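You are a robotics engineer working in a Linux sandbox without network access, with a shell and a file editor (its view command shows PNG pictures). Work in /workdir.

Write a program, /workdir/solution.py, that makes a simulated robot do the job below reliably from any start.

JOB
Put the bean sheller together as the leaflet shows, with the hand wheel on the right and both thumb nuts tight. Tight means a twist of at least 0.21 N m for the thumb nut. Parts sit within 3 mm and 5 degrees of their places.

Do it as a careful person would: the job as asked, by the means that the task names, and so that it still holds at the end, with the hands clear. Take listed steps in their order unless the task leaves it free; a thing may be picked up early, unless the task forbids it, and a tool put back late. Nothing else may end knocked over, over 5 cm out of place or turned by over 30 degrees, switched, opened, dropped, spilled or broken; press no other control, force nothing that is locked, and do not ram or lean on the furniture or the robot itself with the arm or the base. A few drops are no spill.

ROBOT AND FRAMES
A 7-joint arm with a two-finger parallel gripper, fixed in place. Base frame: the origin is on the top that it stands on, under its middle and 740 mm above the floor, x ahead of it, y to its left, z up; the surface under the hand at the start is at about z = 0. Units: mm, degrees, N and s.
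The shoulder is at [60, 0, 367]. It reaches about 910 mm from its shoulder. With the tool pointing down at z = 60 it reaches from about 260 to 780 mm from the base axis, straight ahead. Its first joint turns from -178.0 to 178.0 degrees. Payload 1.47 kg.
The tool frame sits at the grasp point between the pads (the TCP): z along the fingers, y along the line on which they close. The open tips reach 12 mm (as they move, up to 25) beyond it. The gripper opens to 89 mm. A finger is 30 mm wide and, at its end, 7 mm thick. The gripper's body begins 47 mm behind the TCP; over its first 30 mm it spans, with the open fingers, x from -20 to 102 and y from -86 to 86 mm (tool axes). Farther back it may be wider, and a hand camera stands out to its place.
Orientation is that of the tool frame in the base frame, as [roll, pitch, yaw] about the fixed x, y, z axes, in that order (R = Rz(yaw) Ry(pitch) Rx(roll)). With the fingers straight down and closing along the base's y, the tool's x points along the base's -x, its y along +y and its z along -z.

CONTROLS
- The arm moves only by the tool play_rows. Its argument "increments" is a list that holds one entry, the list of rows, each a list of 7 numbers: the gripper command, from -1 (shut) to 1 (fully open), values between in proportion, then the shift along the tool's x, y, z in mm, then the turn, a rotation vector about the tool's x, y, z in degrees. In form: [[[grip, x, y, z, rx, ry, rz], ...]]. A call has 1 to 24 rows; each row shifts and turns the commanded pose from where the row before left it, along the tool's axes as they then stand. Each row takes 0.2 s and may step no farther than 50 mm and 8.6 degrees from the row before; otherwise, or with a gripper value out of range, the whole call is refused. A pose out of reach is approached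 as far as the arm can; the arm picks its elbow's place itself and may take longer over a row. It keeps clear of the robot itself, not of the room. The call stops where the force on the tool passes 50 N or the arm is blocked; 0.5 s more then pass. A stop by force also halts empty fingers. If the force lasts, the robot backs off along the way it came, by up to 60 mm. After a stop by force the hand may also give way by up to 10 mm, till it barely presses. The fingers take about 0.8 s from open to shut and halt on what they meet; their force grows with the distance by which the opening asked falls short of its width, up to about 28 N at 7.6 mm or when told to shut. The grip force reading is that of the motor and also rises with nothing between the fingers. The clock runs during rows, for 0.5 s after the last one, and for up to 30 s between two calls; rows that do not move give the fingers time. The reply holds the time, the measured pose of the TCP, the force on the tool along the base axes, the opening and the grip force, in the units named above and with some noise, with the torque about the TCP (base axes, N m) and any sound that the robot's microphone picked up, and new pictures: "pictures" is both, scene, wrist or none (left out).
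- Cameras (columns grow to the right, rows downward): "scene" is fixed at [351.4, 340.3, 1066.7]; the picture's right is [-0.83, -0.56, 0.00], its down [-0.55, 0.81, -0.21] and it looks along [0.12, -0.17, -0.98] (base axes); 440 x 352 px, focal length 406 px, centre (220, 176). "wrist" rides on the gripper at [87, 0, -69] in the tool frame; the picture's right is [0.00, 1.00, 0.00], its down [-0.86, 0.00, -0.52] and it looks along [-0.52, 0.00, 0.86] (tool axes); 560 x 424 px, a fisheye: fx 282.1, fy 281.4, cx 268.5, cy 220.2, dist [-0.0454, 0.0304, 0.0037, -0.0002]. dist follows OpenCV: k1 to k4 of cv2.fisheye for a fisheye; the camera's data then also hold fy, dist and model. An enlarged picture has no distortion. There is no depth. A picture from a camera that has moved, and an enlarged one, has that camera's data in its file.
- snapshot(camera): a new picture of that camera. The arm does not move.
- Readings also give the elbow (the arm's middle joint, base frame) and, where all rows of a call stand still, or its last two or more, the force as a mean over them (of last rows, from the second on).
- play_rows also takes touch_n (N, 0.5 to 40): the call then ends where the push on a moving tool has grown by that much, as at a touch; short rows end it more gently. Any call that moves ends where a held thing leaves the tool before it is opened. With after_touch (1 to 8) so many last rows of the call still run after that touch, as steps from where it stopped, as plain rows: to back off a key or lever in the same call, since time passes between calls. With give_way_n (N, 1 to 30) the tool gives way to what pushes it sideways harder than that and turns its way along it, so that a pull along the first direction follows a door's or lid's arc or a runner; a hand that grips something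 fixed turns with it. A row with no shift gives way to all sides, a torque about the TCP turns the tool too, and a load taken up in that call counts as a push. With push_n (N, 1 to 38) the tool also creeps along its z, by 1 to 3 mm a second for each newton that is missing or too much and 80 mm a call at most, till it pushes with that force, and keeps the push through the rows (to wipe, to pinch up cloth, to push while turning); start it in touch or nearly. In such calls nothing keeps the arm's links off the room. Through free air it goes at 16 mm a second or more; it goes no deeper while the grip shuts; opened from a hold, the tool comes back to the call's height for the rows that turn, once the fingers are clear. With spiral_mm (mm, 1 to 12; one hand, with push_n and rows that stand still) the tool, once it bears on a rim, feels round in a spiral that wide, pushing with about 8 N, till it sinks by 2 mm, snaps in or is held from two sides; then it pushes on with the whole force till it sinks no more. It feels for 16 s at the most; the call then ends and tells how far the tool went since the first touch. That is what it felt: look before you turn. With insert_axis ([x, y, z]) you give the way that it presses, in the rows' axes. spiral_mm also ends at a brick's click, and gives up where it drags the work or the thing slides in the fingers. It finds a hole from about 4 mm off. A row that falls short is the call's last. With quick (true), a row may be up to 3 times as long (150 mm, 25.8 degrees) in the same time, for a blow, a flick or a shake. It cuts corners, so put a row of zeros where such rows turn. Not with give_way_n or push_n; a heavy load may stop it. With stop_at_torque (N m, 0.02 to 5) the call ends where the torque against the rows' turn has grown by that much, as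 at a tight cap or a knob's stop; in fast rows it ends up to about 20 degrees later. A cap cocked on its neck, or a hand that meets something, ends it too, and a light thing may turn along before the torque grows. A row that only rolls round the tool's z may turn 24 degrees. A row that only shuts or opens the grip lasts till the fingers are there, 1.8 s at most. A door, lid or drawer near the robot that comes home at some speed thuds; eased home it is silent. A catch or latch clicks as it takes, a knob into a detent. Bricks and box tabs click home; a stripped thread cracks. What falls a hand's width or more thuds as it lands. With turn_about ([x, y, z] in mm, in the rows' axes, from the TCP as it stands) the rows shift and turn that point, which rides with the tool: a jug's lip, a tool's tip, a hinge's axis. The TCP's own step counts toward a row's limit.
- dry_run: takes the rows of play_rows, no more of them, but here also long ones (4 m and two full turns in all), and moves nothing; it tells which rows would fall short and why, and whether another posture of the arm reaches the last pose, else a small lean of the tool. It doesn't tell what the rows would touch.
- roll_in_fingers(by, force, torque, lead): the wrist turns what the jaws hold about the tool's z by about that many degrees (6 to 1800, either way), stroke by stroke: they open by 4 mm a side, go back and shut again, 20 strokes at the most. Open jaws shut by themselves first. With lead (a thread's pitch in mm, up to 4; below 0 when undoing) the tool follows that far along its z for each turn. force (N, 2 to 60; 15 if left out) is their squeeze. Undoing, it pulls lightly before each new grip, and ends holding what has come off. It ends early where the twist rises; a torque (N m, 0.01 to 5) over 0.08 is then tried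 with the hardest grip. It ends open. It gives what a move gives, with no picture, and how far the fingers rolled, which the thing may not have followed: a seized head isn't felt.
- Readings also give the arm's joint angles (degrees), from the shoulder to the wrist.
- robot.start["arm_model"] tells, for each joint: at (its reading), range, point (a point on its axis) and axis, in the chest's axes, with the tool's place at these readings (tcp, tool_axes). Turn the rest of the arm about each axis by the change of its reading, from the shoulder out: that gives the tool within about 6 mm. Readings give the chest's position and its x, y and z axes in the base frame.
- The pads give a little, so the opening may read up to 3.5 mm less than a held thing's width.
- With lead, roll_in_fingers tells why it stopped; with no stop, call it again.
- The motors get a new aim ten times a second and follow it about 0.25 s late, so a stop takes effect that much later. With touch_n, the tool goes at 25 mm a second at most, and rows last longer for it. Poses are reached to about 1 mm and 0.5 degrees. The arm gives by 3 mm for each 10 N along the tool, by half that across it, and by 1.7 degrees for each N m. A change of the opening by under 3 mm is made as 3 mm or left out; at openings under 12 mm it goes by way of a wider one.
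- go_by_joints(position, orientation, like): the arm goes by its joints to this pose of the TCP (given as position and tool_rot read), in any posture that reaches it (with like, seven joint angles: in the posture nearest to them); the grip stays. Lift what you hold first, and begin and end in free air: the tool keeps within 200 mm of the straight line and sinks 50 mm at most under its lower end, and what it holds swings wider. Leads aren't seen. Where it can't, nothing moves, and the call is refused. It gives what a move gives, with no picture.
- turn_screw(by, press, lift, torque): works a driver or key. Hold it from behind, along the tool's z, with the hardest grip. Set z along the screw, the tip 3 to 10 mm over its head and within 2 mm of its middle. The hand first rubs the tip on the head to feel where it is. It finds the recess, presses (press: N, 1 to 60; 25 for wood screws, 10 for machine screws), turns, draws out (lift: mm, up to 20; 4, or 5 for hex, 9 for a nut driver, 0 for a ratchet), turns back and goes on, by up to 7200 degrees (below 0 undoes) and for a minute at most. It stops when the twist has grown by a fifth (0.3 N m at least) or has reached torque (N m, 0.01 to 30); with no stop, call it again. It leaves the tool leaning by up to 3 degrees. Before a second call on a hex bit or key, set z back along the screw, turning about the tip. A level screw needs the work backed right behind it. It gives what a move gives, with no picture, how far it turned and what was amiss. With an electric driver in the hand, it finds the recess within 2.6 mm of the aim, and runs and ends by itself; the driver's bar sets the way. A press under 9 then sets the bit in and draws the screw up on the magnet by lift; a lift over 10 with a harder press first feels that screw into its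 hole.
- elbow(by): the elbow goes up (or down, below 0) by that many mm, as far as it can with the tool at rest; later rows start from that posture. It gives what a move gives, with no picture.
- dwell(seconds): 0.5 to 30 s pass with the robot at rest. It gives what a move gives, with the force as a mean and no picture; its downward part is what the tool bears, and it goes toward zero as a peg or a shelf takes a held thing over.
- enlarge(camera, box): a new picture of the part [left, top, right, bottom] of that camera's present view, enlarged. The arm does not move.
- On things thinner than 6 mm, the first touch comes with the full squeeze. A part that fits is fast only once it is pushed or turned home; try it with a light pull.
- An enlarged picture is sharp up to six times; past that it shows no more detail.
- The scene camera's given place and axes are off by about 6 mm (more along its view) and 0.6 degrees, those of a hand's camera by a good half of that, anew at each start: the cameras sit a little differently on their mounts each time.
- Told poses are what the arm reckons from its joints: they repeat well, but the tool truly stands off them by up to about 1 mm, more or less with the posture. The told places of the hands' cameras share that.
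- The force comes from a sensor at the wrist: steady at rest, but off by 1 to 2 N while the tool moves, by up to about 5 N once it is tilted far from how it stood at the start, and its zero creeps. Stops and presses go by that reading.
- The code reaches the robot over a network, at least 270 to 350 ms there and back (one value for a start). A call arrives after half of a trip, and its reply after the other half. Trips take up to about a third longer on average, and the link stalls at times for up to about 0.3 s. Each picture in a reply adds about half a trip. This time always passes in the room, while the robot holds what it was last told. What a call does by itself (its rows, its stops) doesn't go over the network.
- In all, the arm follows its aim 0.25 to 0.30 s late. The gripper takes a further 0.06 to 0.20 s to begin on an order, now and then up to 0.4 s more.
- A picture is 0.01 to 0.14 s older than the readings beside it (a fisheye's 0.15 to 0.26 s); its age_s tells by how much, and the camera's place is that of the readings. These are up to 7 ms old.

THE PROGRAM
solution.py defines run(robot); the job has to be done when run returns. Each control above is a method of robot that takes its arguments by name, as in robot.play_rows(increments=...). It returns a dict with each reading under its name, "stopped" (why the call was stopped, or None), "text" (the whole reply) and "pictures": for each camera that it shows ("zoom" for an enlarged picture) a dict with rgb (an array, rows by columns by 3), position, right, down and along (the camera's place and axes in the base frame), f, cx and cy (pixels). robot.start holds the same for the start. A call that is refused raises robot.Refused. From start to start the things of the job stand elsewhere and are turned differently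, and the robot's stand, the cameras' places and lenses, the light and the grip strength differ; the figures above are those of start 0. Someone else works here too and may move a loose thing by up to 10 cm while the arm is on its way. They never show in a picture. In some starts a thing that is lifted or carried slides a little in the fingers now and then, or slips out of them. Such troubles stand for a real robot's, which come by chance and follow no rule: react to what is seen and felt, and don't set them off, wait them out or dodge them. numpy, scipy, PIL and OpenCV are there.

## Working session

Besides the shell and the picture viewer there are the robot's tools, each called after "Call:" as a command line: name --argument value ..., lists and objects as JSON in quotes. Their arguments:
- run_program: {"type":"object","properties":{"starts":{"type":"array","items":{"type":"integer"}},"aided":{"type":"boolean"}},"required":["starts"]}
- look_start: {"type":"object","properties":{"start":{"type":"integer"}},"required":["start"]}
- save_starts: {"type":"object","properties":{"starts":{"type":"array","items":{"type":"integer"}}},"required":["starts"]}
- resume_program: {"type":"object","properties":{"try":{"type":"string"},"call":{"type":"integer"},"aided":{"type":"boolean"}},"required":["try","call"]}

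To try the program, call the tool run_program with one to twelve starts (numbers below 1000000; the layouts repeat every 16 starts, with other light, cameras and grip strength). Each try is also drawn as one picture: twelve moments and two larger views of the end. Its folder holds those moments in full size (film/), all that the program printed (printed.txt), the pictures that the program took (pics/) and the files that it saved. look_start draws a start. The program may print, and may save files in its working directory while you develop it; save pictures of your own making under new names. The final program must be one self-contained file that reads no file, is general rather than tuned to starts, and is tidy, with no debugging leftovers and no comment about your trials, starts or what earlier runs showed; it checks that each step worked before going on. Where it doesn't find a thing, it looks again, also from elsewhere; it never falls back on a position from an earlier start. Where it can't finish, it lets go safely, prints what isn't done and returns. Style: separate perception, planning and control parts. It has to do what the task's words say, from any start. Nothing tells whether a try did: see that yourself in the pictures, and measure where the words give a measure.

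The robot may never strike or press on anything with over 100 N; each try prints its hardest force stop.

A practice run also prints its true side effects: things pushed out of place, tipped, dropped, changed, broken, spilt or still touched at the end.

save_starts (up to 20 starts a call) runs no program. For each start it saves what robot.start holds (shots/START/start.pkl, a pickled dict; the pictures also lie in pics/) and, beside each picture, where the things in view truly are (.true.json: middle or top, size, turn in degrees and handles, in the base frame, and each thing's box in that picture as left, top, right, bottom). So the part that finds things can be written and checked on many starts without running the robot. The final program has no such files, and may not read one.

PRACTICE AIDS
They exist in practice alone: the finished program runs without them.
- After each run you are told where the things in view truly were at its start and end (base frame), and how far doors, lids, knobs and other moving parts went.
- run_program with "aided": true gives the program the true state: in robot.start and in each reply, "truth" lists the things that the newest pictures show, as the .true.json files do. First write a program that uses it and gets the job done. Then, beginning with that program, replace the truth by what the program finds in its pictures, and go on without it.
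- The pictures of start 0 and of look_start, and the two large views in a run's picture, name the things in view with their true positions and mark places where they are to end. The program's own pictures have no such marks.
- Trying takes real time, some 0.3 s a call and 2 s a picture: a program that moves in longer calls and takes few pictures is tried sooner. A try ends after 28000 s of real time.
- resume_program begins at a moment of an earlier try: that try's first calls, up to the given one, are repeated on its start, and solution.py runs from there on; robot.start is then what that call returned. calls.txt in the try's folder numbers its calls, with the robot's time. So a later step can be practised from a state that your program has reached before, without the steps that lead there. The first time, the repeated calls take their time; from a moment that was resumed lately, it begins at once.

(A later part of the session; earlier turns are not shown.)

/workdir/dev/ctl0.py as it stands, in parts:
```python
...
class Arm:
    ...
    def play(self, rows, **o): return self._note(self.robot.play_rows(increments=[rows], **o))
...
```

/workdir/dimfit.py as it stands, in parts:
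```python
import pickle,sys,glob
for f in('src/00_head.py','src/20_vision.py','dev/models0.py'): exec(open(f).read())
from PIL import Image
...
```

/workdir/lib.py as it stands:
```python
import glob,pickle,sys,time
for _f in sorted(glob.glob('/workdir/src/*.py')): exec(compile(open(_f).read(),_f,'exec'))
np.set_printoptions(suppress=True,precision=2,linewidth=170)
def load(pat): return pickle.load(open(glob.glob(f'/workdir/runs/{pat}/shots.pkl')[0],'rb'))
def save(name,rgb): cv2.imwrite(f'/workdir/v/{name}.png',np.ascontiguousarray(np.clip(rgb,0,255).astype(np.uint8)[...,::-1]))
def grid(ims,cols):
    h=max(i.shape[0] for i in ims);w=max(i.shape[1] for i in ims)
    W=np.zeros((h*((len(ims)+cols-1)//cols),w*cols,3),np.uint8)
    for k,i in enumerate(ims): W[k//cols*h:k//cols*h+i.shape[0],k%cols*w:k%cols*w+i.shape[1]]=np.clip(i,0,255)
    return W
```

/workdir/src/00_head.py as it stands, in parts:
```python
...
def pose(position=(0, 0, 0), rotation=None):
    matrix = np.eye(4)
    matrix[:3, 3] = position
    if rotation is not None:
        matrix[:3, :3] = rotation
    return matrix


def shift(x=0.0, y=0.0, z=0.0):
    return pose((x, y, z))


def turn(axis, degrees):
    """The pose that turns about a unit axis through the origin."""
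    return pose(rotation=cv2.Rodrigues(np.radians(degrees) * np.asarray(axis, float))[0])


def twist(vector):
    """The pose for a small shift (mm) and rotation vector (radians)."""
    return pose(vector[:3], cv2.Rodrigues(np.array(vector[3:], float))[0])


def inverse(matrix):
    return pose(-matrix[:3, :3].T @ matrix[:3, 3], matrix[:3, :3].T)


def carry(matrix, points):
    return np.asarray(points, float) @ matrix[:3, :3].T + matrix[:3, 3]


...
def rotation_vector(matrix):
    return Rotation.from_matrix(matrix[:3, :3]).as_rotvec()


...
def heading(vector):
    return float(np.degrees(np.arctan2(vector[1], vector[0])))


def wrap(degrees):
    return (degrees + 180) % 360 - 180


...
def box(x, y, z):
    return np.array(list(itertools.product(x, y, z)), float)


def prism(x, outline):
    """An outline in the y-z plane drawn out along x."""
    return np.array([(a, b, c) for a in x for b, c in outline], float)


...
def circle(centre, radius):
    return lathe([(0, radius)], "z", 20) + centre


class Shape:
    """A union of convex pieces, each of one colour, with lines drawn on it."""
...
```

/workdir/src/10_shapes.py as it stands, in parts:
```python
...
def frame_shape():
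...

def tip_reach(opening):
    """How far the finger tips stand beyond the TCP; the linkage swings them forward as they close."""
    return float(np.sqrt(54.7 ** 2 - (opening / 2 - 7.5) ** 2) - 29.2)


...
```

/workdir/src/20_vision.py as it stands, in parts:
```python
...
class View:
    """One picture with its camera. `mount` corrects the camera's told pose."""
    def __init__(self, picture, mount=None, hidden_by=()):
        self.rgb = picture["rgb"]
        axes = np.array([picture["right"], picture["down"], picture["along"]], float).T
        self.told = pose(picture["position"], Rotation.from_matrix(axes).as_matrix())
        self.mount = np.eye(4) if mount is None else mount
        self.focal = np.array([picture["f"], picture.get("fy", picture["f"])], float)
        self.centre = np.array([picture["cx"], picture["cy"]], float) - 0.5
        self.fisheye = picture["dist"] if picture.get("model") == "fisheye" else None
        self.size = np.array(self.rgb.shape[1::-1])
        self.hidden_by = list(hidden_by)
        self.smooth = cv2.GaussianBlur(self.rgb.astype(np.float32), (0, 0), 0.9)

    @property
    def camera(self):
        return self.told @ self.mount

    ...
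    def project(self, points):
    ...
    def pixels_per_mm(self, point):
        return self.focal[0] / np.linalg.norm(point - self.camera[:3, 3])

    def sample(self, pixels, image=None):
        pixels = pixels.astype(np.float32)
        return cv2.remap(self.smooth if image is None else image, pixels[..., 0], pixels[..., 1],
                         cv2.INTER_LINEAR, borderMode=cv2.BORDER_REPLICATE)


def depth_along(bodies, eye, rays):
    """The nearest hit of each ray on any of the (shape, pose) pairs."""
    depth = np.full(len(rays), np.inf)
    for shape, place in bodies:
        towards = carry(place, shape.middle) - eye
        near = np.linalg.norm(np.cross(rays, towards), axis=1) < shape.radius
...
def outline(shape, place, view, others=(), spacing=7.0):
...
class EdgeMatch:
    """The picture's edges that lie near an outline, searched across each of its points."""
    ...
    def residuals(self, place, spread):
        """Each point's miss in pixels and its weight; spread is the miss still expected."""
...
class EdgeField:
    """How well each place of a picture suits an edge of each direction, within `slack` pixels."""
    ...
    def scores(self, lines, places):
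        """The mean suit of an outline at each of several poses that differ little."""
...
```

View /workdir/v/a.png

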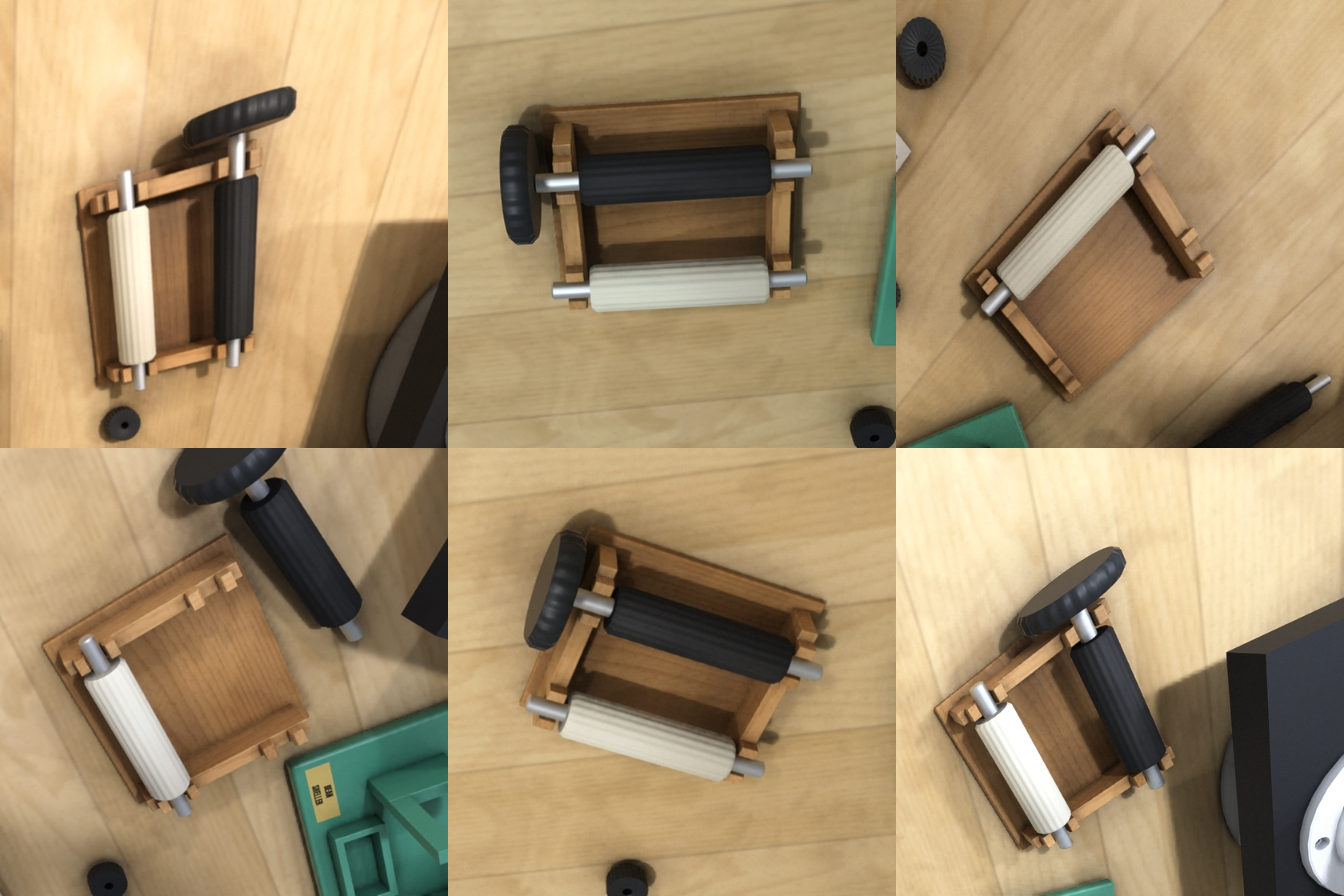

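```bash
cd /workdir && cat > src/22_fit.py <<'E'


# --------------------------------------------------------------------------
# Perception: the pose of a known shape
# --------------------------------------------------------------------------

@dataclass
class Leeway:
    """How far a pose may be off, along and about given axes; their z is the normal of its plane of play."""
    shifts: tuple
    turns: tuple
    axes: np.ndarray = field(default_factory=lambda: np.eye(3))

    def stiffness(self):
        both = np.kron(np.eye(2), self.axes)
        return both @ np.diag(np.r_[self.shifts, np.radians(self.turns)] ** -2.0) @ both.T


ON_TABLE = Leeway((5, 5, 0.3), (0.1, 0.1, 5))
ANYHOW = Leeway((5, 5, 5), (3, 3, 3))


@dataclass
class Fit:
    """A fitted pose, the share of its edges that the pictures bear out, and what they tell of it."""
    place: np.ndarray
    support: float = 0.0
    information: np.ndarray = None


def nudged(place, pivot, step):
    return pose(pivot) @ twist(step) @ pose(-pivot) @ place


def offset_between(start, end, pivot):
    change = end @ inverse(start)
    return np.r_[carry(change, pivot) - pivot, rotation_vector(change)]


def search(shape, place, view, others, reach, swing, axes=np.eye(3)):
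    """The pose within reach (mm) and swing (degrees) in a plane whose outline suits the picture best."""
    pivot = carry(place, shape.middle)
    scale = view.pixels_per_mm(pivot)
    while True:
        step = reach / 6
        lines = outline(shape, place, view, others, spacing=max(6, shape.radius * scale / 18))
        if len(lines.points) < 10:
            return place
        count = int(min(np.radians(swing) * 0.7 * shape.radius / step + 0.9, 10))
        turned = np.array([nudged(place, pivot, np.r_[0, 0, 0, axes[:, 2] * np.radians(swing) * i / max(count, 1)])
                           for i in range(-count, count + 1)])
        shifts = box(range(-6, 7), range(-6, 7), (0,)) * step
        places = np.repeat(turned, len(shifts), 0)
        places[:, :3, 3] += np.tile(shifts @ axes.T, (len(turned), 1))
        place = places[view.edge_field(step * scale).scores(lines, places).argmax()]
        if step < 1 or step * scale < 2:
            return place
        reach, swing = 1.5 * step, 1.5 * swing / max(count, 1)


def refine(shape, start, views, others, leeway, guess=None):
    """Pull a shape's outline on to the edges in the views, against the leeway about the guess."""
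    guess = start if guess is None else guess
    place, pivot, stiffness = start, carry(guess, shape.middle), leeway.stiffness()
    for slack in (1.4, 0.7, 0.4):
        matches = []
        for view in views:
            lines, scale = outline(shape, place, view, others), view.pixels_per_mm(pivot)
            if len(lines.points) >= 10:
                matches.append((EdgeMatch(view, lines, place, 1.5 * slack * scale + 2), scale))
        if not matches:
            return Fit(start)
        for _ in range(4):
            information, pull, borne_out = np.zeros((6, 6)), np.zeros(6), []
            for match, scale in matches:
                misses, weights = match.residuals(place, max(0.7 * slack * scale, 1.0))
                borne_out.append(weights)
                gradient = match.gradient(place)
                rows = np.c_[gradient, np.cross(carry(place, match.lines.points) - pivot, gradient)]
                weights = weights / max(0.2 * scale, 0.7) ** 2 / max(len(weights) / 100, 2)
                information += rows.T @ (rows * weights[:, None])
                pull += rows.T @ (weights * misses)
            pull -= stiffness @ offset_between(guess, place, pivot)
            place = nudged(place, pivot, np.linalg.solve(information + stiffness, pull))
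    return Fit(place, float(np.concatenate(borne_out).mean()), information)


def calibrate(shape, place, views):
    """The camera's true seat on the hand, and the pose of a thing on the table seen from several sides."""
    mount = np.eye(4)
    posture_error = np.linalg.inv(Leeway((0.4, 0.4, 0.4), (0.06, 0.06, 0.06)).stiffness())
    for reach in (9, 2):
        pivot = carry(place, shape.middle)
        information, pull = np.zeros((12, 12)), np.zeros(12)
        information[:6, :6] = Leeway((4, 4, 4), (0.4, 0.4, 0.4)).stiffness()
        pull[:6] = -information[:6, :6] @ offset_between(np.eye(4), mount, np.zeros(3))
        information[6:, 6:] = Leeway((20, 20, 0.01), (0.01, 0.01, 20)).stiffness()
        for view in views:
            view.mount = mount
            fit = refine(shape, search(shape, place, view, (), reach, 2), [view], (), ANYHOW)
            if fit.support < 0.3:
                continue
            weight = np.linalg.inv(np.linalg.inv(fit.information + ANYHOW.stiffness()) + posture_error)
            axes, arm = view.camera[:3, :3], pivot - view.camera[:3, 3]
            rows = np.c_[np.block([[axes, np.cross(axes.T, arm).T], [np.zeros((3, 3)), axes]]), -np.eye(6)]
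            information += rows.T @ weight @ rows
            pull -= rows.T @ weight @ offset_between(place, fit.place, pivot)
        step = np.linalg.solve(information, pull)
        mount, place = mount @ twist(step[:6]), nudged(place, pivot, step[6:])
    return mount, place
E
python3 - <<'E'
s=open('src/20_vision.py').read()
s=s.replace("""        self.smooth = cv2.GaussianBlur(self.rgb.astype(np.float32), (0, 0), 0.9)
""","""        self.smooth = cv2.GaussianBlur(self.rgb.astype(np.float32), (0, 0), 0.9)
        self.edge_fields = {}
""")
s=s.replace("""                         cv2.INTER_LINEAR, borderMode=cv2.BORDER_REPLICATE)
""","""                         cv2.INTER_LINEAR, borderMode=cv2.BORDER_REPLICATE)

    def edge_field(self, slack):
        slack = 1.5 * 1.4 ** max(round(np.log(slack / 1.5) / np.log(1.4)), 0)
        if slack not in self.edge_fields:
            self.edge_fields[slack] = EdgeField(self, slack)
        return self.edge_fields[slack]
""")
open('src/20_vision.py','w').write(s)
s=open('src/10_shapes.py').read()
s=s.replace('''def tip_reach''','''def rest_shape():
    pieces = [box((-70, 70), (-62, 62), (0, 4))]
    for side in (-1, 1):
        x = (side * 53, side * 63)
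        pieces.append(box(x, (-54, 54), (4, 31)))
        pieces += [box(x, (y - 3, y + 3), (31, 39)) for y in (-45.5, -26.5, 26.5, 45.5)]
    return Shape([("brown", piece) for piece in pieces])


def leaflet_shape():
    return Shape([("white", prism((-210, 210), [(-96.5, 2), (-94, 0), (40, 263), (37.5, 265)])),
                  ("white", box((-210, 210), (-96.5, 96.5), (0, 3)))])


def tip_reach''')
open('src/10_shapes.py','w').write(s)
E
cat >> lib.py <<'E'
def P(x,y,yaw,z=0): return shift(x,y,z)@turn(Z,yaw)
def PT(t,z=0): return P(t['centre'][0],t['centre'][1],t['yaw'],z)
def overlay(v,bodies,k=1.0,gamma=.8,col=(255,0,0),others=()):
    im=cv2.resize((255*(v.rgb/255)**gamma).astype(np.uint8),None,fx=k,fy=k,interpolation=cv2.INTER_CUBIC)
    for sh,T in bodies:
        L=outline(sh,T,v,[b for b in bodies if b[1] is not T]+list(others),spacing=4/k)
        for u in (v.project(carry(T,L.points))+.5)*k-.5: cv2.circle(im,tuple(np.round(u*8).astype(int)),6,col,-1,cv2.LINE_AA,3)
    return im
def truth_of(S):
    out={}
    for p in S:
        for t in p.get('truth') or []: out[(t['name'],tuple(t['centre']))]=t
    return list(out.values())
E
cat > t2.py <<'E'
exec(open('lib.py').read())
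FR=frame_shape();ims=[];M={}
for st in range(96,104):
    S=load(f'011_start{st}');tr=truth_of(S)
    F=PT([t for t in tr if t['name']=='sheller frame'][0])
    t0=time.time();V=[View(p) for p in S if p['name']=='cal']
    m,Fp=calibrate(FR,F@shift(3,-2,0)@turn(Z,1),V);M[st]=m
    res=[]
    for v in V:
        v.mount=m;f=refine(FR,Fp,[v],(),ON_TABLE);res.append((f.place[:2,3]-Fp[:2,3]).round(1).tolist()+[round(f.support,2)])
    print(st,m[:3,3],np.degrees(rotation_vector(m)),Fp[:3,3]-F[:3,3],round(wrap(heading(Fp[:,0])-heading(F[:,0])),2),res,round(time.time()-t0,1))
    for p in S:
        if p['name']=='zoom' and 'rest' in p['thing']['name'] and st in(99,100,101):
            v=View(p,m);T=PT(p['thing']);ims.append(overlay(v,[(rest_shape(),T)]))
    if st in (97,99,100):
        T=PT([t for t in tr if t['name']=='sheller leaflet'][0])
        p=[p for p in S if p['name']=='survey'][3 if st!=99 else 3]
        ims.append(overlay(View(p,m),[(leaflet_shape(),T)]))
pickle.dump(M,open('v/mounts.pkl','wb'))
save('a',grid(ims,3))
E
python3 t2.py
```

```text
96 [ 1.47 -3.42  1.37] [-0.02  0.11  0.04] [0.69 0.23 0.  ] 0.08 [[-0.1, -0.1, 0.74], [-0.1, -0.0, 0.75], [0.2, -0.2, 0.71], [0.0, 0.2, 0.7]] 3.7
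97 [3.07 3.41 2.8 ] [-0.15 -0.15 -0.17] [-0.25 -0.45  0.  ] -0.39 [[0.2, -0.1, 0.72], [-0.2, 0.1, 0.65], [0.0, -0.1, 0.7], [-0.2, -0.0, 0.72]] 4.9
98 [ 0.64 -2.04 -6.45] [0.09 0.17 0.06] [-0.05  0.28 -0.  ] 0.21 [[0.0, 0.0, 0.75], [-0.0, -0.0, 0.7], [-0.1, 0.0, 0.79], [0.0, -0.1, 0.76]] 4.5
99 [-0.45  1.28 -0.08] [-0.36 -0.15 -0.19] [-0.03  0.81 -0.  ] -0.49 [[-0.0, 0.1, 0.73], [-0.0, 0.1, 0.74], [-0.3, -0.1, 0.75], [0.2, -0.1, 0.68]] 3.8
100 [-0.89 -0.95 -1.06] [-0.16  0.02  0.05] [ 0.68 -0.63 -0.  ] 0.14 [[-0.1, -0.1, 0.71], [-0.0, -0.1, 0.71], [-0.0, 0.1, 0.71], [-0.2, -0.1, 0.72]] 4.1
101 [ 2.78  0.3  -6.64] [-0.21  0.08  0.03] [ 0.48  0.16 -0.  ] -0.44 [[-0.0, -0.1, 0.79], [0.1, -0.0, 0.68], [-0.0, 0.0, 0.74], [-0.0, -0.1, 0.76]] 2.8
102 [-2.13 -2.03 -3.14] [-0.05  0.07  0.07] [-1.14  0.06 -0.  ] 0.39 [[-0.0, -0.1, 0.71], [0.1, 0.0, 0.76], [-0.1, 0.0, 0.78]] 2.8
103 [ 0.01  2.46 -4.75] [0.17 0.16 0.12] [-0.47  0.04 -0.  ] -0.31 [[-0.3, -0.0, 0.7], [0.0, -0.2, 0.67], [0.1, -0.1, 0.72], [0.1, 0.1, 0.68]] 4.8
```

View /workdir/v/a.png

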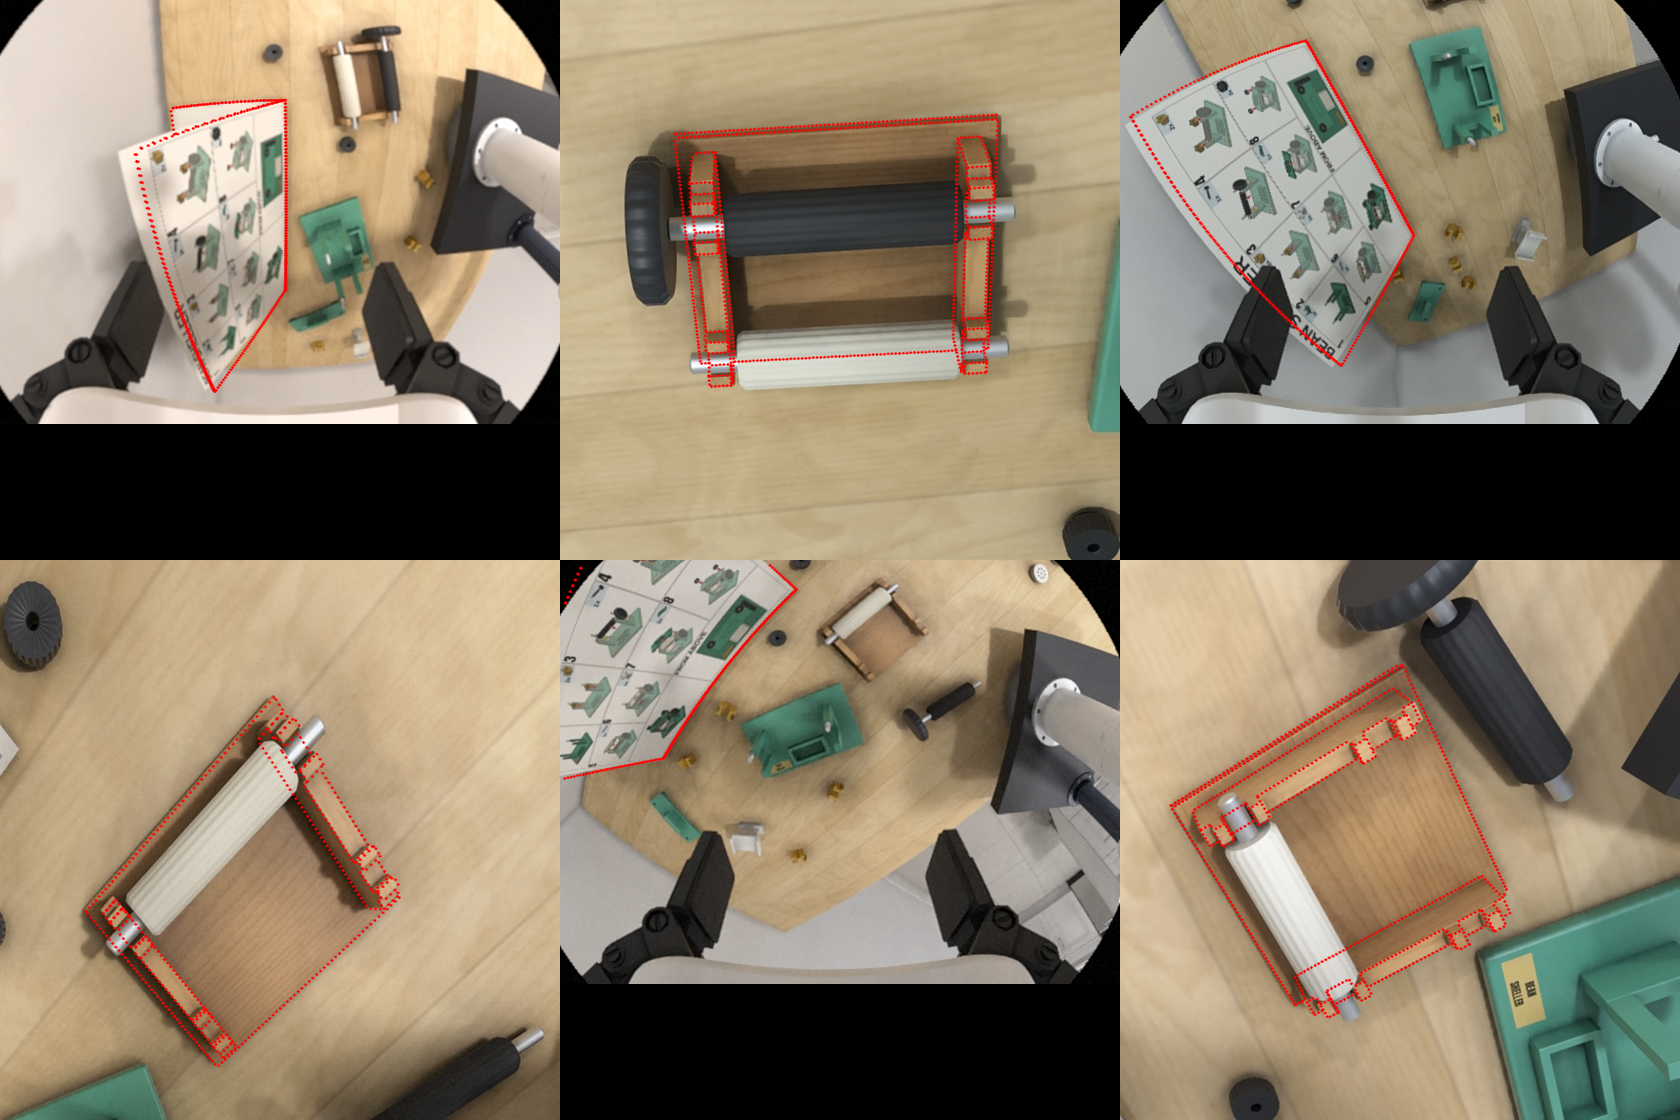

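```bash
cd /workdir && cat > t3.py <<'E'
exec(open('lib.py').read())
M=pickle.load(open('v/mounts.pkl','rb'))
D={}
for st in (97,98,99,102,101):
    S=load(f'011_start{st}');tr=truth_of(S)
    T=PT([t for t in tr if t['name']=='sheller leaflet'][0])
    V=[View(p,M[st]) for p in S if p['name']=='survey']
    sc=[]
    for ty in range(44,100,4):
        sh=Shape([("white", prism((-210, 210), [(-96.5, 2), (-94, 0), (ty+2.5, 263), (ty, 265)]))])
        s=0
        for v in V:
            L=outline(sh,T,v)
            if len(L.points)>10:
                s+=v.edge_field(2).scores(L,T[None])[0]*len(L.points)
        sc.append(s)
    print(st,np.array(sc).round(0))
print(list(range(44,100,4)))
E
python3 t3.py
```

```text
97 [341. 393. 468. 490. 409. 367. 338. 333. 318. 322. 316. 292. 289. 288.]
98 [353. 396. 467. 488. 429. 393. 367. 362. 348. 350. 324. 305. 314. 321.]
99 [363. 395. 447. 442. 382. 348. 337. 342. 332. 313. 306. 302. 301. 296.]
102 [332. 365. 411. 402. 340. 314. 294. 285. 284. 287. 276. 266. 262. 261.]
101 [244. 262. 299. 338. 304. 268. 254. 251. 232. 220. 212. 210. 209. 204.]
[44, 48, 52, 56, 60, 64, 68, 72, 76, 80, 84, 88, 92, 96]
```

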